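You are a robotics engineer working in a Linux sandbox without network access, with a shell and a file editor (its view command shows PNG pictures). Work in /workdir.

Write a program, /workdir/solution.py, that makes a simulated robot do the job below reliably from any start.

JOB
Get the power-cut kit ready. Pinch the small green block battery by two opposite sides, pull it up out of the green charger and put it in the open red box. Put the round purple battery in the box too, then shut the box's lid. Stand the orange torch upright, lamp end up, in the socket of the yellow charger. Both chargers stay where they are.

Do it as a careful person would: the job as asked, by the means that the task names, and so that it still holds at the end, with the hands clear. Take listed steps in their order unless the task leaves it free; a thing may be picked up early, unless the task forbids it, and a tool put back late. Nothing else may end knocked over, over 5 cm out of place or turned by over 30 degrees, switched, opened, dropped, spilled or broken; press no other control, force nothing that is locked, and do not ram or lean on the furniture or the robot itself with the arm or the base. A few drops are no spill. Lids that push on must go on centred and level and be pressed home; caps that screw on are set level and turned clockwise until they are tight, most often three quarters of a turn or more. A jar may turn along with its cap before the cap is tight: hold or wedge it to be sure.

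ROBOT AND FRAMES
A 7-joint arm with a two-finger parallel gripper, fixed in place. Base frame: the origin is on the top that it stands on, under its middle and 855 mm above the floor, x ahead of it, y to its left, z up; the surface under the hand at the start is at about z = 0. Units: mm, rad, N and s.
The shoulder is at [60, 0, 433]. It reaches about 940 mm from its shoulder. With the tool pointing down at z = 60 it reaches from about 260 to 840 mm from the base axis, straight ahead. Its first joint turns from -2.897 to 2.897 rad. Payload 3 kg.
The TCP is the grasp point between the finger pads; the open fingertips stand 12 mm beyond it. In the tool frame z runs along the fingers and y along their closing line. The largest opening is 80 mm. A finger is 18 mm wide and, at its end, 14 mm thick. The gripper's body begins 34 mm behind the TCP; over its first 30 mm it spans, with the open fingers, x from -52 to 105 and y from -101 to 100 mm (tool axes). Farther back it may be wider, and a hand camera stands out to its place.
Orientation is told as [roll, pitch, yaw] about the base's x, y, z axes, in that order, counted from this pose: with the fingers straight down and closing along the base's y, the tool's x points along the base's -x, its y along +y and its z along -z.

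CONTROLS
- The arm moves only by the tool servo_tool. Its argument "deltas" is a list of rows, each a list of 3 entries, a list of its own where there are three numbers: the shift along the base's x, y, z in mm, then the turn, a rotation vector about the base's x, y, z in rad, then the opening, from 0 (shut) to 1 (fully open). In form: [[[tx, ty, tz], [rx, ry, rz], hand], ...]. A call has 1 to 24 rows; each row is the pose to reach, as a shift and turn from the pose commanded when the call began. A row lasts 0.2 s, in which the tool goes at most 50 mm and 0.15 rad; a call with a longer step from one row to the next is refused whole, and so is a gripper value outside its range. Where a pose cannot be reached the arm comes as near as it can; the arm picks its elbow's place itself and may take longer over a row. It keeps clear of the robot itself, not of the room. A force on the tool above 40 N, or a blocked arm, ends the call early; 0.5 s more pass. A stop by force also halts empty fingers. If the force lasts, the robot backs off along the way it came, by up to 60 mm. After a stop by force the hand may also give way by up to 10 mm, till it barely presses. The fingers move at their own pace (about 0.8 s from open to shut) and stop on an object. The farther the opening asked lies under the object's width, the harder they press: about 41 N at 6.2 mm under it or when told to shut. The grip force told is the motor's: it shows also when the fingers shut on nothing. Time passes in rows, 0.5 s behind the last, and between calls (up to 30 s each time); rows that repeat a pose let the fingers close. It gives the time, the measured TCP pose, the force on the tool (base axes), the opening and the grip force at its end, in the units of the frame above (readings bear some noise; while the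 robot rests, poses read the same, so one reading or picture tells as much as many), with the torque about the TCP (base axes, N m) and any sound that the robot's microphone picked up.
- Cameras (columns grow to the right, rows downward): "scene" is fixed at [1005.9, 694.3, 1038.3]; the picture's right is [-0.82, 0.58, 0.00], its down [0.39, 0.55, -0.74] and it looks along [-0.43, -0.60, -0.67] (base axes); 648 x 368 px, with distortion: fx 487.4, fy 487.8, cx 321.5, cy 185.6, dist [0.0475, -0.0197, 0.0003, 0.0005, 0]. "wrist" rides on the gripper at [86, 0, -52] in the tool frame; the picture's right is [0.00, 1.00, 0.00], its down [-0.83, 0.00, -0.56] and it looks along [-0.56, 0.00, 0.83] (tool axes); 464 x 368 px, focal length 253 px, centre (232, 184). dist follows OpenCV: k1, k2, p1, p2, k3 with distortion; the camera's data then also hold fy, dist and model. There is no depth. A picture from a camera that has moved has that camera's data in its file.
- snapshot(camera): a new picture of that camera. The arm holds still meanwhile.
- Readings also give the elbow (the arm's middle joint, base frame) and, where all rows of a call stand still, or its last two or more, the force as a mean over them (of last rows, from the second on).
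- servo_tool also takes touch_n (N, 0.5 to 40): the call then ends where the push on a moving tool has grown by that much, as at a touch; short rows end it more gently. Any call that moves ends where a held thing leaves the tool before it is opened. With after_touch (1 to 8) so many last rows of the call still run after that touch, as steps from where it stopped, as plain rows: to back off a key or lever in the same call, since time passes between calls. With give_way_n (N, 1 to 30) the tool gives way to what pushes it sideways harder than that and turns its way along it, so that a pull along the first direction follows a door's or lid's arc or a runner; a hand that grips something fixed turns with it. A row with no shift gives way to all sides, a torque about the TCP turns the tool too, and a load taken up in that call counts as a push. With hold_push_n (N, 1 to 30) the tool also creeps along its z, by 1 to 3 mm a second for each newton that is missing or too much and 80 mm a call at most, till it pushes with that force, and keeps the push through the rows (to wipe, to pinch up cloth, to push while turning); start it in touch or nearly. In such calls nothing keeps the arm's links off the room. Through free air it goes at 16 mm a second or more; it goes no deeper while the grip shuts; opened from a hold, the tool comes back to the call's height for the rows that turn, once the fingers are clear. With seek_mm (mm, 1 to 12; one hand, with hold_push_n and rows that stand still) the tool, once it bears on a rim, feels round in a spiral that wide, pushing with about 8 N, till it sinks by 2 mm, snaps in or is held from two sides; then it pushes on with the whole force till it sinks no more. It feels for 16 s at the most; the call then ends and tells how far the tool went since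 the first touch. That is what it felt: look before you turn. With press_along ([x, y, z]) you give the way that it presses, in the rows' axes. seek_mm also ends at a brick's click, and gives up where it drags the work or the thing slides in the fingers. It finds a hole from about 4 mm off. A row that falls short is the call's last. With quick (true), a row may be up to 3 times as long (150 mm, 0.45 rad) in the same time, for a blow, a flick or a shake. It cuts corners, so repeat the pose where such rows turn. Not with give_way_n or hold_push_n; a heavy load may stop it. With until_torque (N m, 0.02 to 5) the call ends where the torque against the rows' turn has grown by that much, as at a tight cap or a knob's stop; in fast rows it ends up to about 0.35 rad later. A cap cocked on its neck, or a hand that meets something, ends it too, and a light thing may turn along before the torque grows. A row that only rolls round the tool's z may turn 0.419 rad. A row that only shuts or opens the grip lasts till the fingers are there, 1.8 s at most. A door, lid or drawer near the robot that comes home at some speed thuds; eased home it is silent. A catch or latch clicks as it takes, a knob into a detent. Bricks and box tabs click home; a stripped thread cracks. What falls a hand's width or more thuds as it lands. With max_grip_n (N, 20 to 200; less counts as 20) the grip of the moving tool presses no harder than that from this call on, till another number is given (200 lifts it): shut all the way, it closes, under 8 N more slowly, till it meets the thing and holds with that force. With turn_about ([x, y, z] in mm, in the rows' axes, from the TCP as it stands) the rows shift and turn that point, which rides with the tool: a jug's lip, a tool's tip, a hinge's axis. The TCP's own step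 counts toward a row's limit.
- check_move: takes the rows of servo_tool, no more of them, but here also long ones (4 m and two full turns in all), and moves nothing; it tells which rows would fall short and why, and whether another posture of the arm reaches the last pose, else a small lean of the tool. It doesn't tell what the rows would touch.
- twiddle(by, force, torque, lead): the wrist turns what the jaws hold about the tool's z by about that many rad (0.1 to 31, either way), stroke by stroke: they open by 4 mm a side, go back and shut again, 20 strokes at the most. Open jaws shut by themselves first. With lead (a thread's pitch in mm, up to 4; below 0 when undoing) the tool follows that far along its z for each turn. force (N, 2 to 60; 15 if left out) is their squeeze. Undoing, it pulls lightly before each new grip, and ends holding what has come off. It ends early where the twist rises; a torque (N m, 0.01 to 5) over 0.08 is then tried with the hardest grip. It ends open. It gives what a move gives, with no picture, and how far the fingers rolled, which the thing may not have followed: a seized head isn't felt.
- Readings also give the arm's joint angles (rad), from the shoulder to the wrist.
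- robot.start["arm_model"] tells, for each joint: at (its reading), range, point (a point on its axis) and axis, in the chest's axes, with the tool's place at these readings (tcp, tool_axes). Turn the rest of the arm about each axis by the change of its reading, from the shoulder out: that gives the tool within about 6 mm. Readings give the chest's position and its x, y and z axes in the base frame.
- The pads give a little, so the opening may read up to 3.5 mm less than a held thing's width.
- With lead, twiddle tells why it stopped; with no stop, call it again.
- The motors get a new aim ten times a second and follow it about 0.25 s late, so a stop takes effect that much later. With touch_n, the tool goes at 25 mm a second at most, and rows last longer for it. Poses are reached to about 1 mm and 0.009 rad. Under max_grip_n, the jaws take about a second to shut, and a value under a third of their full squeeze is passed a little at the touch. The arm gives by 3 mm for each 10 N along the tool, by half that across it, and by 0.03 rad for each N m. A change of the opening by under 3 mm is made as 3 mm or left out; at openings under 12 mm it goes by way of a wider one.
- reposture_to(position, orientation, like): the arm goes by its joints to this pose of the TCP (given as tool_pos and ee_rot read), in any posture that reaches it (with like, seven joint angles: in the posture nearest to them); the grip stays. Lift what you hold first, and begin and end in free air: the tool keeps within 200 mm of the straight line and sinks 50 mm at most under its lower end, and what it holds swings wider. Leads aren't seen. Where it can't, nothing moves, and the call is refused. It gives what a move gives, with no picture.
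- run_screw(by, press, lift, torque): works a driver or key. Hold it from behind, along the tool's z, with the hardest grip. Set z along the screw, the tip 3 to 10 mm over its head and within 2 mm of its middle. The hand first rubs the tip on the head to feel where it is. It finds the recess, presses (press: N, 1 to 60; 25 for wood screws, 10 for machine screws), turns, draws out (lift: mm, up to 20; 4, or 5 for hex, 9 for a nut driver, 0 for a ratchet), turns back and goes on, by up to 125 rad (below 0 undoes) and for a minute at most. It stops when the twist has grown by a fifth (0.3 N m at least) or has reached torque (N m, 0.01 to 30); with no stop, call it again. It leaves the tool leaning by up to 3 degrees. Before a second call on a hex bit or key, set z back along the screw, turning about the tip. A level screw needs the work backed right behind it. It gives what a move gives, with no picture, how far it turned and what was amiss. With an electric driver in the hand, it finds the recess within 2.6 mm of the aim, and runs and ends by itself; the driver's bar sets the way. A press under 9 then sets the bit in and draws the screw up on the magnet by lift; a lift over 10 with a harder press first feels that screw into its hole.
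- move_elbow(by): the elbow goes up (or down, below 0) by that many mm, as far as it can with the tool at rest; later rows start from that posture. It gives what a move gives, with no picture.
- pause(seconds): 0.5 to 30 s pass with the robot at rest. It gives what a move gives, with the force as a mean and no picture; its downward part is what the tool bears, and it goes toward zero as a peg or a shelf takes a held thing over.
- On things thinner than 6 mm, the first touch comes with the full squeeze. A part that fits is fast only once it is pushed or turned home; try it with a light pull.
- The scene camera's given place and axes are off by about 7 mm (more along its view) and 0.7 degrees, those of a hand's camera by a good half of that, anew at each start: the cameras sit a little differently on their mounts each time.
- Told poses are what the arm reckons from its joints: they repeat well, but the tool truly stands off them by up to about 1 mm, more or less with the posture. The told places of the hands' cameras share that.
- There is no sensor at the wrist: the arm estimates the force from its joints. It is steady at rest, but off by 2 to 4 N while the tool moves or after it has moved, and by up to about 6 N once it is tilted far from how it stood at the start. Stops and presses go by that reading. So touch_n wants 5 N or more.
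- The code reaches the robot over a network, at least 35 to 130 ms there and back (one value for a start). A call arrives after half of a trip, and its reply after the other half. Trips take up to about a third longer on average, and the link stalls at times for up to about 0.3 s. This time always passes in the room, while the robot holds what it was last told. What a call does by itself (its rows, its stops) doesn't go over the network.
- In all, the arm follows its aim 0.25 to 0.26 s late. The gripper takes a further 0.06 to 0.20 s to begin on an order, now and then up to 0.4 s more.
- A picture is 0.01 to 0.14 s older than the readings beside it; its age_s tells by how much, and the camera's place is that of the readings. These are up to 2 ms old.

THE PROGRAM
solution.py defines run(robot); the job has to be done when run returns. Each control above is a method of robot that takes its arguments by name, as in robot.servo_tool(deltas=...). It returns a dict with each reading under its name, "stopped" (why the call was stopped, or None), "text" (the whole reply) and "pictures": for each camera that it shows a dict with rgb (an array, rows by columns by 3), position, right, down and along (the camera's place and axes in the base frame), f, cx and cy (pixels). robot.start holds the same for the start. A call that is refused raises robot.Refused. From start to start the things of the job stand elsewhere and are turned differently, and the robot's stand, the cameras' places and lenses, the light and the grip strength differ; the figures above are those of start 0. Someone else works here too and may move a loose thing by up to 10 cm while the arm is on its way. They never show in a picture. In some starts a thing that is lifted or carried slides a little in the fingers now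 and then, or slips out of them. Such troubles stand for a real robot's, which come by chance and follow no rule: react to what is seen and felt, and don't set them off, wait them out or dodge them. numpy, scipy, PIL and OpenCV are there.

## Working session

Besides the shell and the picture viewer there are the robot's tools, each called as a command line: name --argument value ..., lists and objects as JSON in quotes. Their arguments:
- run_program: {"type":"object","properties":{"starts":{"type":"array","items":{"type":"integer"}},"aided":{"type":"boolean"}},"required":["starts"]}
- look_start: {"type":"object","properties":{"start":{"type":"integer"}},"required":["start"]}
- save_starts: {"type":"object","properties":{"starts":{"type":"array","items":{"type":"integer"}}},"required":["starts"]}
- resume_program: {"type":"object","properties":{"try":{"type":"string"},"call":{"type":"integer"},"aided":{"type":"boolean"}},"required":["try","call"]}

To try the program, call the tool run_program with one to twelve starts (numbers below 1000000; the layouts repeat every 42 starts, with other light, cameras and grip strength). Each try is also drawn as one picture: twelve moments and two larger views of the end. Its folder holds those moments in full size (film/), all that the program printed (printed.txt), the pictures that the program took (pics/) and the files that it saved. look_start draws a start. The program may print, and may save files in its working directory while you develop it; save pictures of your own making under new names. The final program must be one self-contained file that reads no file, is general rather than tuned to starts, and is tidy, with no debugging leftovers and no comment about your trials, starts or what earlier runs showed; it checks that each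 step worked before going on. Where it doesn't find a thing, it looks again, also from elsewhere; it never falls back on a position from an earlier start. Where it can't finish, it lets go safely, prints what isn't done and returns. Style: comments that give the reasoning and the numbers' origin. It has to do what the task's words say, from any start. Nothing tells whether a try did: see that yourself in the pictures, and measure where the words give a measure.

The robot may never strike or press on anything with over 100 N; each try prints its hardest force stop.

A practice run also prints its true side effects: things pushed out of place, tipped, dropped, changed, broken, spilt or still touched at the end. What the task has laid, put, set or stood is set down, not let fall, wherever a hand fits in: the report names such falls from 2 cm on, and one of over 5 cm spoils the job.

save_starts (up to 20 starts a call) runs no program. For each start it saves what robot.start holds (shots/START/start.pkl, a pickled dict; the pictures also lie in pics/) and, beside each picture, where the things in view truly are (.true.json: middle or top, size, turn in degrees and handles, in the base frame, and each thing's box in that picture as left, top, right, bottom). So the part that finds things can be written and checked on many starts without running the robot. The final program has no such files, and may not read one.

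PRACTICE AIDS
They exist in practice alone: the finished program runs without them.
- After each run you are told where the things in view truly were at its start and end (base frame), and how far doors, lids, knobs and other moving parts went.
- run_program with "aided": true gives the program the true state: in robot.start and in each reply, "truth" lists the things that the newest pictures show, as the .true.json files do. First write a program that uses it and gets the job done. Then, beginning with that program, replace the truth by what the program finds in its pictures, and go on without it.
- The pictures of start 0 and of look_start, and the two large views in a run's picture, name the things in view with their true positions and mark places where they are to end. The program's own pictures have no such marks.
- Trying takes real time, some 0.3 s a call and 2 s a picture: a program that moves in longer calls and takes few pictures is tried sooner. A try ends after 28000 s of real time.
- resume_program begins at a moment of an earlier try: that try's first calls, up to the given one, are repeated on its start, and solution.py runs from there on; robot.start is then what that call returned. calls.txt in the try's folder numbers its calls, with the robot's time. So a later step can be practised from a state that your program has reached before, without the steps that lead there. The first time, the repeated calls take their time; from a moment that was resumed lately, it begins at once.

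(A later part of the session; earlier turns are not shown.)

```bash
cd /workdir; cat src/p5_job.py
```

```text
# --------------------------------------------------------------------------------------- job

BOX_SHIFT = 40.0   # how far the box may be drawn aside; 50 would count as out of place
RETREAT = 68 * UP  # takes the fingertips from the box's floor past its rim and the standing block


def grip_way(thing, grip, yaw, roll, pitch, along):
    """The poses before a thing, at it, and with it lifted; a torch that is taken by the head as it
    lies is then swung upright about its foot. The fingers go deep, but their tips (12 past the TCP,
    18 wide) stay 3 over what it rests in, and the palm (34 behind the TCP) stays 5 off its top."""
    ground = SOCKET_RIM if thing.floor == SOCKET_FLOOR else thing.floor
    top, cos, sin = thing.floor + grip.top, np.cos(pitch), abs(np.sin(pitch))
    jut = (grip.reach - along * np.sign(pitch)) * sin
    tips = 12 * cos + 9 * sin + (grip.opening / 2 + 14) * abs(np.sin(roll))
    z = max(top - grip.depth, ground + tips + 3, top - (29 - jut) / cos)
    at = pose_at([*thing.at(along * heading(yaw))[:2], z], roll, pitch, thing.yaw + yaw)
    standoff = (top - z) * cos + jut + 28
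    lift = (50 if thing.floor else 34) * UP  # clear of the box or charger, or just of the table
    way = [shifted(at, -standoff * tool_axes(at)[:, 2]), at, shifted(at, lift)]
    for angle in np.linspace(0, TORCH_TILT, 4)[1:] if grip is RIGHTING else ():
        swing = turn(2, thing.yaw) @ turn(1, -angle) @ turn(2, -thing.yaw)
        way.append(np.append(thing.origin + swing @ (at[:3] - thing.origin) + lift,
                             at[3:] - [0, angle, 0]))
    return way


def lid_way(box, along, yaw, pitch):
    """Poses in which the shut fingers' tips come in behind the lid, `along` from its middle, and
    follow its arc, 118 from the hinge. Along any other line the lid would drag the light box."""
    # Fingers that lean over the lid have to keep farther back, and higher for the palm's sake.
    lean = abs(pitch * np.sin(yaw))
    extent = 9 * abs(np.sin(yaw)) + 14 * abs(np.cos(yaw)) + 25 * lean
    spot = [along, -118 - 25 * lean, LID_TOP]
    tips = np.array([box.at(HINGE + turn(0, -angle) @ spot + [0, extent, 0])
                     for angle in np.radians([111, 100, 88, 76, 64, 52, 40, 28, 16])])
    first = pose_at(tips[0], 0, pitch, box.yaw + yaw)
    fingers = tool_axes(first)[:, 2]
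    return [shifted(first, -60 * fingers)] + [shifted(first, tip - tips[0] - 12 * fingers)
                                              for tip in tips]


def drag_way(box, side, yaw):
    """Poses in which the fingers, 50 open, dip into the box 12 short of the wall that lies toward
    `side` (a unit vector in the box's frame), and draw the box along by that wall."""
    # Where their middle is as they touch it, with their edges or with the back of one.
    wall = np.abs(side) @ [101, 65, 0] - (9 if yaw in ALONG else 25 + 17)
    yaw += box.yaw + np.arctan2(side[1], side[0])
    return [pose_at(box.at(out * side + z * UP), 0, 0, yaw)
            for out, z in ((wall - 12, 75), (wall - 12, 34), (wall + BOX_SHIFT, 34))]


class Job:
    def __init__(self, robot):
        self.robot, self.arm, self.world = robot, Arm(robot), World(robot)
        self.box_drawn, self.regrips, self.daring = np.zeros(3), 0, 0.0
        self.fallen = {}  # the heights that things have slipped from and not been set down since
        self.observe(robot.start)

    # Looking and getting about

    def observe(self, reply=None):
        """Looks with both cameras, also at the load. Returns what the hand's camera shows."""
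        world, arm, load = self.world, self.arm, self.arm.load
        scene, wrist = world.take("scene", reply), world.take("wrist", reply)
        scene.hide(arm.outline(whole=True))
        wrist.hide(arm.outline(whole=False))
        if load:
            load.measure(wrist, arm.pose)
            for view in (scene, wrist):
                view.hide(load.thing(arm.pose).parts() + load.thing(arm.pose).covers())
        return world.take_in(scene, wrist, load and load.name)

    def planner(self, ways, costs, opening=None, **allowed):
        opening = self.arm.width if opening is None else opening
        return Planner(self.arm, self.world.solids(), ways, costs, opening,
                       daring=self.daring, **allowed)

    def travel(self, *planners):
        """Goes to where the planners' best way begins. Returns the planner's and the way's index.
        Empty fingers are first set to the planner's opening."""
        arm = self.arm
        if not arm.load and abs(arm.joints[4]) > PI / 2 and arm.joints[5] < 0.1:
            self.unwind()
        plans = [(plan, k) for k, plan in enumerate(map(Planner.plan, planners)) if plan]
        if not plans:
            raise NoWay(planners)
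        (_, chosen, route), k = min(plans, key=lambda entry: entry[0][0])
        if not arm.load and abs(planners[k].opening - arm.width) > 2:
            arm.set_fingers(planners[k].opening)
        for step in route:
            if len(step) == 7:
                arm.reposture(step, arm.pose)
            else:
                arm.go(step)
        return k, chosen

    def unwind(self):
        """Near the base the wrist may come to bend backward, and no straight move of the tool leads
        out of that. So the arm goes by its joints to its usual posture, a little higher up."""
        arm = self.arm
        offsets = list(itertools.product((0, 60, 120), (-60, 0, 60), (60, 120, 200)))
        poses = np.array([pose_at(arm.pose[:3] + offset, 0, 0, yaw)
                          for yaw in ALL_ROUND[::2] for offset in offsets])
        bearings = np.arctan2(poses[:, 1], poses[:, 0] - LINKS[0, 0])
        usual = np.tile([0, 0.2, 0, 2.3, 0, 0.6, 0], (len(poses), 1))
        usual[:, 0], usual[:, 6] = bearings, bearings - poses[:, 5]
        postures, reached = reach(usual, poses, 10)
        lines = np.linspace(arm.joints, postures, 30, axis=1)
        # The robot itself bounds how far the tool may stray from the straight line on the way.
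        straight = np.linspace(arm.pose[:3], poses[:, :3], 30, axis=1)
        strays = link_frames(lines)[0][..., 7, :] - straight
        kept = reached & ((np.linalg.norm(strays, axis=-1) < 120) & (strays[..., 2] > -40)).all(1)
        costs = (self.planner(poses, []).strain(lines, kept, False)
                 + np.abs(postures - arm.joints).sum(1) / 10)
        if np.isfinite(costs.min()):
            arm.reposture(postures[costs.argmin()], poses[costs.argmin()])

    def look_at(self, point, distance, yaws=ALL_ROUND[::2], name=None, slant=0.0):
        """Looks at a point from about that far, at that slant from above as far as the room
        allows. Returns what the hand's camera shows there."""
        blocking = [solid for solid in self.world.solids(**{name: None} if name else {})
                    if solid.name != "table"]
        ways, costs = [], []
        for yaw, pitch, far, aside in itertools.product(yaws, (-0.1, 0.25, CAMERA_TILT, 0.9),
                                                        (1, 1.25), (0, -0.3, 0.3)):
            axes = tool_axes(np.array([0, 0, 0, 0, pitch, yaw]))
            sight = axes @ [-np.sin(CAMERA_TILT), aside, np.cos(CAMERA_TILT)]
            sight *= far * distance / np.linalg.norm(sight)
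            ways.append([pose_at(point - sight - axes @ CAMERA, 0, pitch, yaw)])
            ray = point - np.outer(np.linspace(0.2, 1, 17), sight)
            hidden = any(gaps(solid, ray, 10).min() < 0 for solid in blocking)
            costs.append(3 * hidden + far + 3 * abs(np.cos(slant) + sight[2] / (far * distance)))
        try:
            self.travel(self.planner(ways, costs))
        except NoWay:
            return {}
        return self.observe()

    def locate(self, name, afresh=False):
        """Looks at a thing where it is thought to be, again from another side, and failing that
        all over the table."""
        world, arm = self.world, self.arm
        sought = "green" if name == "block" and "green" in world.watched else name
        spots = [(0, 100), (220, 100), (220, 280), (0, 280), (-200, 200), (-180, 0), (100, -90)]
        for number, spot in enumerate([None, None] + spots):
            if spot:
                self.look_at(world.room.at([*spot, 0]), 330)
            thing = world.things.get(sought)
            if thing and not (spot and thing.doubt == LOST):
                distance = {"box": 330, "torch": 270}.get(name, 230) + 0.7 * thing.doubt
                yaws = arm.pose[5] + ALL_ROUND[4:21:2] if number or afresh else ALL_ROUND[::2]
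                # From straight above, what stands on end shows nothing but its end.
                slant = 0.6 * (number % 2 if thing.stance.turns else 1)
                middle = np.vstack(thing.parts() + thing.covers()).mean(0)
                if sought in self.look_at(middle, distance, yaws, sought, slant):
                    return world.things[name]
                if number:
                    world.things[sought] = thing.lost()
        if sought == "block":  # nowhere else, so it has stayed in its charger or dropped back in
            world.set_slot(True)
            return self.locate(name)
        raise Setback(f"the {name} is nowhere to be seen", attempts=7)

    def survey(self):
        """Finds the room, and calibrates both cameras on the chargers."""
        world, arm = self.world, self.arm
        # Without a charger the room is unknown, but the air above the box is free.
        for yaw in (0, 0.7, -0.7, 1.4, -1.4):
            if world.room:
                break
            box = world.things.get("box")
            spot = box.place if box else 420 * heading(np.arctan2(arm.pose[1], arm.pose[0]))
            arm.go(pose_at([*spot[:2], 340], 0, 0.2 * bool(yaw), yaw))
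            self.observe()
        if not world.room:
            raise Setback("neither charger is to be seen")
        for side, name in ((0, "green"), (-PI / 2, "green"), (-PI / 2, "yellow"), (0, "yellow"),
                           (PI / 2, "yellow"), (PI / 2, "green")):
            self.look_at(world.room.at([CHARGER_SPACING * (name == "yellow"), 15, 20]), 240,
                         world.room.yaw + side + np.array([0, -0.3, 0.3]), name)
        for name in CHARGERS:
            if not world.sighted(name):
                self.locate(name)
        world.surveyed = True
        world.set_slot(True)

    def take_stock(self, needed, doubt=14):
        """Before each attempt at a step: frees the hand unless it holds what the step needs, and
        looks at whatever has been lost sight of or is in more than that doubt."""
        world, arm = self.world, self.arm
        if arm.dropped:
            load, arm.dropped = arm.dropped, None
            foot = load.foot(arm.pose)
            self.fallen[load.name] = load.thing(arm.pose).origin[2]
            world.things[load.name] = Thing(load.stance, *foot[:2], 0).lost()
            if load.name == "block" and world.floor_at("block", foot[:2]) == SOCKET_FLOOR:
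                world.set_slot(True)
            self.observe()

        def missing():
            return [name for name in world.watched if not (arm.load and arm.load.name == name)
                    and (name not in world.things or world.things[name].doubt > doubt)]

        if arm.load and (arm.load.name != needed or any(
                world.things[name].doubt == LOST for name in missing())):
            self.set_aside()
        for name in world.watched:
            if not arm.load and name in missing():
                self.locate(name)

    # Taking and putting

    def pick(self, name):
        """Pinches a thing and lifts it."""
        world, arm = self.world, self.arm
        planned = world.things[name]
        touching = ["green" if planned.floor == SOCKET_FLOOR else "table"]
        planners = [self.planner([grip_way(planned, grip, *option) for option in grip.options],
                                 grip.costs, grip.opening - self.daring, target=name,
                                 touching=touching) for grip in planned.stance.grips]
        k, chosen = self.travel(*planners)
        # A last look from close by, since the thing may have been moved meanwhile.
        self.observe()
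        thing, grip, opening = world.things[name], planned.stance.grips[k], planners[k].opening
        vague = thing.doubt > world.doubts["wrist"] + 6.5
        if vague:
            self.locate(name)
        if (vague or thing.stance is not planned.stance
                or np.linalg.norm(thing.place - planned.place) > 8
                or abs(wrap(thing.yaw - planned.yaw)) > 0.15):
            raise Setback(f"the {name} lies elsewhere than planned")
        way = np.array(grip_way(thing, grip, *grip.options[chosen]))
        way[:, 5] = arm.pose[5] + wrap(way[0, 5] - arm.pose[5])
        above, at, lifted, *righting = way
        arm.go(above)
        if arm.feel(at, 9) and arm.pose[2] > at[2] + 4:
            arm.go(above)
            self.locate(name)
            raise Setback(f"the fingers met something on the way down to the {name}")
        arm.set_fingers(0)
        if "green" in world.watched and name == "block":
            world.set_slot(False)
        # The pads give, so the opening may read up to 3.5 mm less than the width.
        if not -5 < arm.width - grip.width < 3:
            arm.set_fingers(opening)
            arm.go(above)
            world.things[name] = thing.lost()
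            raise Setback(f"the fingers did not close on the {name}")
        del world.things[name]
        arm.load, rise, at = Load(name, thing, arm.pose, grip), lifted[2] - at[2], arm.pose
        if righting:
            arm.load.stance, arm.load.up = TORCH_UP, arm.load.axes[:, 2]
        for pose in [shifted(at, rise * UP)] + righting:
            arm.go(pose, 10)
        self.observe()
        if thing.stance is TORCH_DOWN:
            self.set_aside()
            raise Setback("the torch lay on its side and has to be taken anew")
        # What has slid hangs by its very top and swings easily, so it is put back and taken anew.
        if arm.load.sunk > 10 and self.regrips < 10:
            self.regrips += 1
            self.lower(at, rise)
            arm.set_fingers(opening)
            world.things[name] = thing
            arm.go(shifted(arm.pose, rise * UP), 14)
            raise Setback(f"the {name} has slid in the fingers")

    def hold_over(self, spots, costs, height, yaws, touching=("table",)):
        """Takes the load over the best of the spots, to that height even if it sinks on the way.
        Looks how it sits in the fingers by then, and returns the pose at which it would rest."""
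        arm, load = self.arm, self.arm.load
        # A battery settles by itself if it is set down askew by up to 0.25 rad.
        level = load.resting_pose(spots[0], 0)[4]
        leans = {0.0, 0.0 if load.name == "torch" else float(np.clip(0.25 - level, -0.25, 0.25))}
        options = list(itertools.product(spots, yaws, leans))
        rests = [load.resting_pose(*option) for option in options]
        _, chosen = self.travel(self.planner(
            [[shifted(rest, (height + load.sag()) * UP), rest, shifted(rest, RETREAT)]
             for rest in rests],
            np.repeat(costs, len(yaws) * len(leans)) + [5 * abs(lean) for _, _, lean in options],
            load.letting_go, touching=touching))
        self.observe()
        rest = load.resting_pose(*options[chosen])
        rest[5] = arm.pose[5] + wrap(rest[5] - arm.pose[5])
        return rest

    def lower(self, rest, slack):
        """Lowers the load toward the pose `rest` until it bears on something. Tells whether that
        is within `slack` above that pose. An early touch is felt for again, as it may be noise."""
        arm = self.arm
        arm.go(np.concatenate([rest[:2], arm.pose[2:3], rest[3:]]))
        while True:
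            before = arm.pose[2]
            if not arm.feel(shifted(rest, -10 * UP)) or arm.pose[2] < rest[2] + 2:
                return True
            if before - arm.pose[2] < 2:
                return arm.pose[2] < rest[2] + slack

    def release(self, floor):
        """Opens the fingers round the resting load and draws them straight up."""
        arm, load = self.arm, self.arm.load
        across = load.thing(arm.pose).axes @ load.stance.axes[0]
        yaw = np.arctan2(across[1], across[0]) if load.stance.turns else 0.0
        place = load.thing(arm.pose).origin - placed(load.stance.shift, 0, 0, yaw)
        self.world.things[load.name] = Thing(load.stance, *place[:2], yaw, floor, 4)
        self.fallen.pop(load.name, None)
        arm.set_fingers(load.letting_go)
        arm.go(shifted(arm.pose, RETREAT), 14)

    def set_aside(self, no_way=None):
        """Sets the load down on a roomy spot nearby, well within the table's edges. If it has been
        in the way, the spot is one where it no longer is."""
        world, arm, load = self.world, self.arm, self.arm.load
        spots = world.room.at([(x, y, 0) for x in range(-150, 281, 43)
                               for y in range(-20, 301, 40)])
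        room = np.min([gaps(solid, spots + 20 * UP, 0) for solid in world.solids()
                       if solid.name != "table"], 0)
        costs = (np.linalg.norm(spots - load.foot(arm.pose), axis=1) / 150
                 + 4 * np.maximum(1 - room / 130, 0)
                 + np.maximum(np.linalg.norm(spots, axis=1) - 700, 0) / 40)
        best = [k for k in np.argsort(costs) if room[k] > 35 and not world.in_box(spots[k])]
        if no_way:
            for k in best:
                aside = Thing(load.stance, *spots[k, :2], 0, doubt=6)
                costs[k] += min(no_way.strain_among(world.solids(torch=aside)), 20)
        best = sorted(best, key=lambda k: costs[k])[:12]
        yaws = ALL_ROUND[::2]
        if load.stance is TORCH_DOWN:
            # The arm can right it best if it lies across the line from the base, and not as it lay.
            bearing = np.arctan2(spots[best[0], 1], spots[best[0], 0])
            yaws = [yaw for yaw in bearing + np.outer([-1, 1], [1.3, 1.6, 1.9]).ravel()
                    if abs(wrap(yaw - arm.pose[5])) > 0.8]
        rest = self.hold_over(spots[best], costs[best], 18, yaws)
        if not self.lower(rest, 24):
            arm.go(shifted(arm.pose, 30 * UP))
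            raise Setback(f"the {load.name} met something above the table")
        self.release(0.0)
        self.observe()

    def drag_planner(self, side):
        ways = [drag_way(self.world.things["box"], side, yaw) for yaw in ALONG + ACROSS]
        return self.planner(ways, [0, 0, 2, 2], 50, touching=("box",))

    def draw_box(self, side):
        """Draws the box along the table toward one of its sides."""
        world, arm, box = self.world, self.arm, self.world.things["box"]
        planner = self.drag_planner(side)
        way = planner.ways[self.travel(planner)[1]]
        self.check_box(box)
        if not arm.feel(way[1], 9):
            self.box_drawn += turn(2, box.yaw) @ side * BOX_SHIFT
            arm.feel(way[2], 14)
            arm.go(shifted(arm.pose, turn(2, box.yaw) @ side * -8), 8)
        arm.go(shifted(arm.pose, (way[0][2] - arm.pose[2]) * UP), 14)
        world.things["box"] = Thing(box.stance, *box.at(BOX_SHIFT * side)[:2], box.yaw, doubt=15)
        self.locate("box")

    def make_room(self, no_way):
        """Takes the torch out of the way or, failing that, draws the box a little aside. A load
        is put down first, and so gets a new grip as well."""
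        world, arm, box = self.world, self.arm, self.world.things["box"]
        target = no_way.planners[0].target
        torch_blocks = (target != "torch" and "torch" in world.things
                        and np.isfinite(no_way.strain_among(world.solids(torch=None))))
        if arm.load:
            torch_blocks = torch_blocks and np.isinf(no_way.strain_among(world.solids()))
            self.set_aside()
        if torch_blocks:
            self.pick("torch")
            return self.set_aside(no_way)
        inside = target and world.in_box(no_way.planners[0].ways[0, 1])
        if target and box.stance is not BOX_DOWN and not inside:
            sides = [heading(k * PI / 2) for k in range(4)]
            costs = [self.cost_of_drawing(box, side, no_way) for side in sides]
            for k in np.argsort(costs):
                if np.isfinite(costs[k]) and self.drag_planner(sides[k]).plan():
                    return self.draw_box(sides[k])
        self.daring = min(self.daring + 4, 12)
        self.locate(target if target in STANCES else "box", afresh=True)

    def cost_of_drawing(self, box, side, no_way):
        """The strain that is left with the box drawn to a side, if it may go there."""
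        world, drawn = self.world, Thing(box.stance, *box.at(BOX_SHIFT * side)[:2], box.yaw)
        body, lid = drawn.parts()
        if (np.linalg.norm(self.box_drawn + drawn.place - box.place) > BOX_SHIFT + 1
                or not world.on_table(body, 20) or any(
                    gaps(solid, np.vstack([body, lid]), 0).min() < 0
                    for solid in world.solids(box=None) if solid.name not in ("table", "block"))):
            return np.inf
        if no_way.planners[0].target == "lid":
            return (self.lid_planner(drawn).plan() or [np.inf])[0]
        return min(no_way.strain_among(world.solids(box=drawn)),
                   no_way.strain_among(world.solids(box=drawn, torch=None)) + 5)

    def lid_planner(self, box):
        """The hand tips the lid straight from above or, too near the base for that, leaning over
        the box or out to one side."""
        options = list(itertools.product((0, -36, 36, -72, 72), ALL_ROUND[::2], [0.0]))
        options += [(along, yaw, -lean * np.sin(yaw))
                    for along in (0, -36, 36) for yaw in ACROSS for lean in (0.2, 0.4)]
        options += [(72 * np.cos(yaw), yaw, pitch)
                    for yaw in ALONG for pitch in (0.3, 0.6, 0.9, 1.2)]
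        ways = [lid_way(box, *option) for option in options]
        costs = [abs(along) / 72 + abs(pitch) for along, _, pitch in options]
        return Planner(self.arm, self.world.solids(box=box), ways, costs, 0, target="lid")

    def check_box(self, planned):
        box = self.world.things["box"]
        if (box.doubt > 14 or np.linalg.norm(box.place - planned.place)
                + 100 * abs(wrap(box.yaw - planned.yaw)) > 12):
            raise Setback("the box stands elsewhere than planned")

    def needs_setting_down(self, name):
        """What has fallen into its place from a height is set down anew, if the hand gets at it."""
        fall = self.fallen.get(name, 0) - self.world.things[name].origin[2]
        return fall > 44 and self.daring < 12

    # The steps

    def stow(self, name):
        """Puts a battery into the box."""
        world, arm = self.world, self.arm
        if not arm.load:
            if world.in_box(world.things[name].place) and not self.needs_setting_down(name):
                return
            self.pick(name)
        box = world.things["box"]
        if box.stance is BOX_DOWN:
            self.locate("box")
            raise Setback("the box is not open")
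        spots = np.array([(x, y, BOX_FLOOR) for x in range(-66, 67, 33) for y in (-36, -12, 15)])
        # The block goes toward an end, to leave the hand room for the round battery.
        costs = -np.abs(spots[:, 0]) / 40 * (name == "block")
        rest = self.hold_over(box.at(spots), costs, 47, box.yaw + ALL_ROUND[::2])  # 8 over the rim
        self.check_box(box)
        # Unseen, the battery may hang up to 25 mm lower in the fingers; the rim is 38 higher.
        if not self.lower(rest, 28):
            arm.go(shifted(rest, RETREAT))
            world.things["box"] = box.lost()
            raise Setback(f"the {name} met something above the box's floor")
        self.release(BOX_FLOOR)
        if not world.in_box(self.locate(name).place):
            raise Setback(f"the {name} is not in the box")

    def shut_lid(self):
        """Tips the lid over, and presses it home."""
        world, arm = self.world, self.arm
        world.watched = ["box", "yellow", "torch"]
        box = self.locate("box")
        if box.stance is not BOX_DOWN:
            planner = self.lid_planner(box)
            way = planner.ways[self.travel(planner)[1]]
            self.observe()
            self.check_box(box)
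            if arm.feel(way[1], 9):
                arm.go(way[0])
                raise Setback("the fingers met something behind the lid")
            arm.send(np.concatenate([np.linspace(a, b, 4)[1:] for a, b in zip(way[1:], way[2:])]))
            arm.go(shifted(arm.pose, 50 * UP))
            world.things["box"] = Thing(BOX_DOWN, box.x, box.y, box.yaw, doubt=10)
            box = self.locate("box")
            if box.stance is not BOX_DOWN:
                raise Setback("the lid has not come down")
        for name in ("block", "cell"):
            world.things.pop(name, None)
        # It rests on its catch, 5 mm high at the place where it is pressed, until it clicks home.
        shut = box.at(HINGE + [0, -120, LID_TOP + 12])
        ways = [[pose_at(shut + z * UP, 0, 0, yaw) for z in (30, 0)] for yaw in ALL_ROUND[::2]]
        above, home = ways[self.travel(self.planner(ways, np.zeros(len(ways)), 0, target="lid"))[1]]
        for force in (8, 16, 28, 38):
            touched = arm.go(shifted(home, -(3 + 0.3 * force) * UP), 2, touch_n=force)
            done = "click" in str(arm.reply.get("heard")) or (
                touched and abs(arm.pose[2] - home[2]) < 2)
            if done or not touched:
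                break
        arm.go(above)
        if not done:
            raise Setback("the lid has not clicked shut")

    def charge_torch(self):
        """Stands the torch in the yellow charger's socket."""
        world, arm = self.world, self.arm
        if not arm.load:
            if self.torch_is_home() and not self.needs_setting_down("torch"):
                return
            self.locate("yellow")
            self.pick("torch")
        if arm.load.taken_lying:
            self.set_aside()
            raise Setback("the torch has to be taken anew")
        charger = world.things["yellow"]
        rest = self.hold_over([charger.at(SOCKET_FLOOR * UP)], [0], 32, ALL_ROUND,
                              ("table", "yellow"))
        now = world.things["yellow"]
        if now.doubt > 14 or np.linalg.norm(now.place - charger.place) > 8:
            raise Setback("the yellow charger stands elsewhere than planned")
        rest = shifted(rest, now.place - charger.place)
        # The socket leaves 2.5 mm to each side, and the foot's bevel guides it in from 2 more.
        for aside in [np.zeros(3)] + [4 * heading(angle) for angle in ALL_ROUND[::4]]:
            if self.lower(shifted(rest, aside), 12):
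                break
            arm.go(shifted(arm.pose, 10 * UP), 6)
        else:
            self.set_aside()
            raise Setback("the torch does not go into the socket")
        self.release(SOCKET_FLOOR)
        if not self.torch_is_home():
            raise Setback("the torch does not stand in the socket")

    def torch_is_home(self):
        """Whether it stands in the socket; where it seems to, a look has to confirm it."""
        def seated(torch):
            return torch.stance is TORCH_UP and torch.floor == SOCKET_FLOOR

        return seated(self.world.things["torch"]) and seated(self.locate("torch"))

    def withdraw(self):
        """Takes the hand well clear, with a last look at the box."""
        if self.locate("box").stance is not BOX_DOWN:
            raise Setback("the lid is not down")

    # Going through them

    def see_through(self, aim, step, needs=None):
        """Attempts a step until it has worked, and tells whether it has."""
        no_way, attempts, self.daring = None, 24, 0.0
        while attempts > 0:
            try:
                if self.world.surveyed:
                    self.take_stock(needs)
                if no_way:
                    blocked, no_way = no_way, None
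                    self.make_room(blocked)
                    self.take_stock(needs)
                step()
                return True
            except Setback as setback:
                print(f"{aim}: {setback}")
                attempts -= setback.attempts
                no_way = setback if isinstance(setback, NoWay) else None
        return False

    def let_go(self):
        """Sets a load down, on a free spot or else right below, and lifts the hand clear."""
        arm = self.arm
        for put_down in (self.set_aside, self.set_down_here):
            try:
                if arm.load:
                    put_down()
            except Setback as setback:
                print(f"letting go: {setback}")

    def set_down_here(self):
        arm = self.arm
        self.lower(shifted(arm.pose, -arm.load.foot(arm.pose)[2] * UP), 0)
        self.release(0.0)


def run(robot):
    job = Job(robot)
    steps = [("finding the chargers", job.survey),
             # To 5 mm, since a vague place makes for a large obstacle on a crowded table.
             ("finding the other things", lambda: job.take_stock(None, 5)),
             ("the block battery in the box", lambda: job.stow("block"), "block"),
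             ("the round battery in the box", lambda: job.stow("cell"), "cell"),
             ("the lid shut", job.shut_lid),
             ("the torch in its charger", job.charge_torch, "torch"),
             ("the hand clear", job.withdraw)]
    for number, step in enumerate(steps):
        if not job.see_through(*step):
            job.let_go()
            print("Not done:", ", ".join(aim for aim, *_ in steps[number:]))
            return
    print("Done.")
```

```bash
cd /workdir; cat src/p0_head.py src/p1_shapes.py
```

```text
"""Get the power-cut kit ready: both batteries into the box, lid shut, torch into its charger.

Each thing is found by fitting its known shape to its coloured outline in the pictures. Every move
is first traced with a model of the arm against the things and the room, since the arm does not
keep clear of them by itself. Each step looks, acts and checks, and begins anew if the check fails.

Lengths are in mm, angles in rad. A tool pose is (x, y, z, roll, pitch, yaw) as the robot reads it,
with the yaw unwrapped, so that a straight line between two poses respects the last joint's range.
"""
import itertools

import cv2
import numpy as np
from scipy.ndimage import map_coordinates
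from scipy.spatial.transform import Rotation

PI = np.pi
UP = np.array([0.0, 0.0, 1.0])


def turn(axis, angle):
    """Rotation matrix about axis 0, 1 or 2; an array of angles gives an array of matrices."""
    cos, sin = np.cos(angle), np.sin(angle)
    i, j = (axis + 1) % 3, (axis + 2) % 3
    matrix = np.zeros(np.shape(angle) + (3, 3))
    matrix[..., axis, axis] = 1
    matrix[..., i, i] = matrix[..., j, j] = cos
    matrix[..., j, i], matrix[..., i, j] = sin, -sin
    return matrix


def heading(angle):
    return np.array([np.cos(angle), np.sin(angle), 0.0])


def wrap(angle):
    return (angle + PI) % (2 * PI) - PI


def placed(points, x, y, yaw, z=0.0):
    return np.asarray(points, float) @ turn(2, yaw).T + [x, y, z]


def local(points, x, y, yaw):
    return (np.asarray(points, float) - [x, y, 0]) @ turn(2, yaw)


# ------------------------------------------------------------------------------------ shapes
# Sizes are measured on the things in close-up pictures, and by touch.

BOX_FLOOR = 4.5            # top of the box's floor
HINGE = np.array([0.0, 71.0, 45.0])  # in the box's frame: x along the hinge, y toward it
LID_TOP = 30.0             # the lid's outer face above the hinge; shut, it lies at z = 75
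SOCKET_FLOOR = 13.0        # of both chargers
SOCKET_RIM = 34.0
CHARGER_SPACING = 240.0    # from the green charger's slot to the yellow one's socket
FULL_OPENING = 80.0
LOST = 100.0               # the doubt of a thing that has been moved or has fallen


def lathe(*profile):
    """Corner points of a body of revolution about z, from (radius, z) pairs."""
    angles = np.arange(24) * PI / 12
    return np.vstack([np.c_[r * np.cos(angles), r * np.sin(angles), np.full(24, z)]
                      for r, z in profile])


def slab(half_x, y0, y1, corner, *levels):
    """Corner points of a block with round corners, from (z, inset) pairs."""
    centres = [(half_x - corner, y1 - corner), (corner - half_x, y1 - corner),
               (corner - half_x, y0 + corner), (half_x - corner, y0 + corner)]
    return np.array([np.array([x, y, z]) + (corner - inset) * heading((k + step / 4) * PI / 2)
                     for k, (x, y) in enumerate(centres)
                     for z, inset in levels for step in range(5)])


class Solid:
    """An obstacle: the box from `low` to `high`, its x-y section grown by `radius`."""

    def __init__(self, name, low, high, radius=0.0, margin=6.0):
        self.name, self.radius, self.margin = name, radius, margin
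        self.centre, self.half = np.add(high, low) / 2, np.subtract(high, low) / 2
        self.axes = np.eye(3)

    def moved(self, axes, shift, doubt=0.0):
        """The solid turned and shifted, and grown by a doubt of its place on the table."""
        half = self.half + doubt * np.linalg.norm((axes @ self.axes)[:2], axis=0)
        solid = Solid(self.name, -half, half, self.radius, self.margin)
        solid.centre, solid.axes = axes @ self.centre + shift, axes @ self.axes
        return solid


class Shape:
    """A thing in its own frame: convex parts of its colour, solids to keep clear of, parts of the
    colour `trim` that may cover the former, and balls (z, radius) that enclose it when carried."""

    def __init__(self, colour, parts, solids, trim=None, covers=(), balls=()):
        self.colour, self.parts, self.solids = colour, parts, solids
        self.trim, self.covers, self.balls = trim, covers, balls


class Stance:
    """A way for a shape to rest: tipped by `axes` and shifted by `shift`. `turns` is how many yaws
    are tried to find it, 0 where yaw makes no difference. `grips` lists how it can be pinched."""

    def __init__(self, name, shape, turns, axes=np.eye(3), shift=(0, 0, 0), grips=()):
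        self.name, self.shape, self.turns, self.grips = name, shape, turns, grips
        self.axes, self.shift = axes, np.array(shift, float)


class Grip:
    """A pinch across `width`. The hand may be turned by any of `yaws` from the thing's yaw, lean by
    any of `pitches` and `rolls`, and be set off by any of `alongs` across the closing line, all
    best first; with `flip` it may also stand in these places turned half round.

    The thing's top is at `top`, and stands out by `reach` toward the side that the hand leans to.
    The pads' middle may go `depth` under the top, and still holds if the thing sinks by `play`."""

    def __init__(self, width, top, reach, yaws, pitches=(0.3, 0.5, 0, -0.3, 0.7, -0.45, 0.85),
                 alongs=(0, -6, 6), rolls=(0,), flip=False, cost=0.0, depth=None, play=0):
        self.width, self.top, self.reach = width, top, reach
        self.depth, self.play = depth or top / 2, play
        # 9 mm to spare at each side; the torch is easily tipped and gets all there is.
        self.opening = min(width + (18 if width < 50 else 28), FULL_OPENING)
        self.options, self.costs = [], []
        for yaw, roll, pitch, along in itertools.product(yaws, rolls, pitches, alongs):
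            for sign in (1, -1)[:1 + flip]:
                self.options.append((yaw + PI * (sign < 0), *sign * np.array([roll, pitch, along])))
                self.costs.append(cost + 0.4 * pitches.index(pitch) + 2 * (along != alongs[0])
                                  + 3 * (roll != 0))


class Thing:
    """A thing as last seen: its stance and place, the level it rests on and the place's doubt."""

    def __init__(self, stance, x, y, yaw, floor=0.0, doubt=2.0):
        self.stance, self.shape = stance, stance.shape
        self.x, self.y, self.yaw, self.floor, self.doubt = x, y, yaw, floor, doubt
        self.place = np.array([x, y, floor])
        self.axes = turn(2, yaw) @ stance.axes
        self.origin = placed(stance.shift, x, y, yaw, floor)

    def at(self, point):
        """A point of the thing's level frame, in the base frame."""
        return placed(point, self.x, self.y, self.yaw, self.floor)

    def lost(self):
        return Thing(self.stance, self.x, self.y, self.yaw, self.floor, LOST)

    def parts(self):
        return [part @ self.axes.T + self.origin for part in self.shape.parts]

    def covers(self):
        return [part @ self.axes.T + self.origin for part in self.shape.covers]

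    def solids(self):
        return [solid.moved(self.axes, self.origin, self.doubt) for solid in self.shape.solids]


def box_shape(lid_angle):
    """The lunch box, 210 x 138 x 43, with its lid open by that angle. Both halves are hollow."""
    def walls(name, y, z0, z1, margin):
        return [Solid(name, (x0, y + y0, z0), (x1, y + y1, z1), margin=margin)
                for x0, x1, y0, y1 in ((-105, 105, -71, -65), (-105, 105, 65, 69),
                                       (-105, -101, -69, 69), (101, 105, -69, 69))]

    swing = turn(0, -lid_angle)
    lid = slab(105, -140, -2, 25, (2, 0), (21, 1), (LID_TOP, 12)) @ swing.T + HINGE
    lid_solids = walls("lid", -71, 0, LID_TOP - 4, 5)
    lid_solids.append(Solid("lid", (-97, -132, 22), (97, -10, LID_TOP), margin=5))
    return Shape("red", [slab(105, -69, 69, 25, (0, 6), (43, 0)), lid],
                 walls("box", 0, 0, 43, 2) + [solid.moved(swing, HINGE) for solid in lid_solids])


def charger_shape(colour, half_x, half_y, extra=()):
    """A socket round the origin and, toward +y and away from the wall, a lower panel with lamps."""
    socket = slab(half_x, -half_y, half_y, 1.5, (0, 0), (SOCKET_RIM, 0))
    panel = slab(29.4, half_y + 1, half_y + 34.3, 2.5, (0, 0), (21.2, 0))
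    return Shape(colour, [socket, panel, *extra],
                 [Solid(colour, part.min(0), part.max(0)) for part in (socket, panel)])


BLOCK = Shape("green", [slab(13, -8.5, 8.5, 1.5, (-24.5, 0), (21, 0))],
              [Solid("block", (-13, -8.5, -24.5), (13, 8.5, 24.5), margin=1)],
              balls=[(-13, 18), (10, 18)])
CELL = Shape("purple", [lathe((16.4, -29.5), (16.4, 12.6))],
             [Solid("cell", (0, 0, -29.5), (0, 0, 29.5), 16, margin=2)],
             "silver", [lathe((16.4, 12.6), (16.4, 28))], [(-16, 19), (0, 18), (16, 19)])
TORCH = Shape("orange", [lathe((15, 0), (17, 2), (17, 127))],
              [Solid("torch", (0, 0, 0), (0, 0, 124), 17, margin=8),
               Solid("torch", (0, 0, 124), (0, 0, 172), 26, margin=8)],
              "black", [lathe((17, 127), (26, 151), (26, 172))],
              [(11, 19), (38, 19), (66, 19), (94, 19), (122, 22), (152, 30)])
LAMPS = {"green": [(-6.9, 33.4, 23.4), (6.9, 33.4, 23.4)],
         "yellow": [(-6.9, 41.7, 23.4), (6.9, 41.7, 23.4)]}

# The room, from the green charger's slot: x toward the yellow charger, y away from the wall.
ROOM = Stance("fixed", Shape(None, [], [
    Solid("cabinet", (-432, -190, 335), (32, -8, 620)),
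    *[Solid("cabinet", (x - 11, -8, 364), (x + 11, 16, 590))  # the drawers' knobs
      for x in (-31, -144, -257, -370)],
    Solid("wall", (-900, -400, 0), (900, -190, 1200)),
    Solid("plugs", (-105, -190, 0), (-55, -147, 150)),
    Solid("plugs", (135, -190, 0), (185, -147, 150)),
    Solid("iron", (-600, -190, 0), (-330, 20, 150))]), 0)
TABLE_LOW, TABLE_HIGH = np.array([-330, -175]), np.array([355, 380])
# What is known in the base frame: the table's top, and the robot's stand, pole and column.
STAND = [Solid("table", (-1500, -1500, -100), (1500, 1500, 0), margin=4),
         Solid("stand", (-200, -160, 0), (150, 160, 100)),
         Solid("stand", (-165, 135, 0), (-165, 135, 1500), 28),
         Solid("stand", (60, 0, 0), (60, 0, 300), 100, margin=0)]

ALL_ROUND = np.arange(24) * PI / 12
ALONG, ACROSS = (0, PI), (PI / 2, -PI / 2)  # the hand's x axis against the thing's
LAID = turn(1, PI / 2)                      # the own z axis along x
BLOCK_UP = Stance("standing", BLOCK, 4, shift=(0, 0, 24.5),
                  grips=[Grip(26, 49, 8.5, ACROSS, alongs=(0, -4, 4), play=20),
                         Grip(17, 49, 13, ALONG, cost=0.3, play=20)])
# It is held by the upper 21 mm of its head, which are straight. With the hand about upright, the
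# hand's camera sees the whole torch and the socket under it.
TORCH_UP = Stance("standing", TORCH, 0, grips=[
    Grip(52, 172, 26, ALL_ROUND, (-0.15, 0.1, -0.35, -0.55, 0.35, -0.7, -0.85, 0.7), [0],
         depth=20, play=32)])
# Lying, the torch rests on its foot and its head's rim, 10 mm wider and 151 mm farther along. With
# the first grip it is swung upright; the others serve to lay it down where the arm can do that.
TORCH_TILT = PI / 2 - 10 / 151
RIGHTING = Grip(52, 52, 86, [0], (0.85, 0.65, 0.45, 0.25, 0.1), [72], play=26)
TORCH_DOWN = Stance("lying", TORCH, 16, turn(1, TORCH_TILT), (-86, 0, 16), [
    RIGHTING, Grip(34, 38, 86, [PI], [0], (10, 40, 65), (0, -0.25, 0.25), flip=True, cost=20),
    Grip(34, 36, 86, [PI], (0.3, 0.6, 0.85), [65], flip=True, cost=24),
    Grip(52, 52, 86, [0], (0.25, 0.55, 0.85), [72], flip=True, cost=24)])
GREEN_EMPTY = Stance("empty", charger_shape("green", 24.2, 19.2), 8)
GREEN_LOADED = Stance("loaded", charger_shape("green", 24.2, 19.2, [
    BLOCK.parts[0] + (24.5 + SOCKET_FLOOR) * UP]), 8)
BOX_DOWN = Stance("down", box_shape(0), 16)
STANCES = {
    "green": [GREEN_LOADED],
    "yellow": [Stance("empty", charger_shape("yellow", 28.2, 28.7), 8)],
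    # The lid's weight holds it open down to about 72 degrees; below that it swings shut.
    "box": [Stance("open", box_shape(np.radians(105)), 16), BOX_DOWN,
            Stance("raised", box_shape(np.radians(85)), 16)],
    "block": [BLOCK_UP,
              Stance("flat", BLOCK, 6, LAID @ turn(2, PI / 2), (0, 0, 8.5),
                     [Grip(26, 17, 24.5, ALONG), Grip(49, 17, 13, ACROSS, cost=1)]),
              Stance("on edge", BLOCK, 6, LAID, (0, 0, 13),
                     [Grip(17, 26, 24.5, ALONG), Grip(49, 26, 8.5, ACROSS, cost=1)])],
    "cell": [Stance("lying", CELL, 12, LAID, (0, 0, 16),
                    [Grip(32, 32, 29.5, ALONG, alongs=(0, -14, 14)),
                     Grip(59, 32, 16, ACROSS, cost=3)]),
             *[Stance("standing", CELL, 0, axes, (0, 0, 29.5),
                      [Grip(32, 59, 16, ALL_ROUND[::2], alongs=[0])])
               for axes in (np.eye(3), turn(0, PI))]],
    "torch": [TORCH_UP, TORCH_DOWN],
}
```

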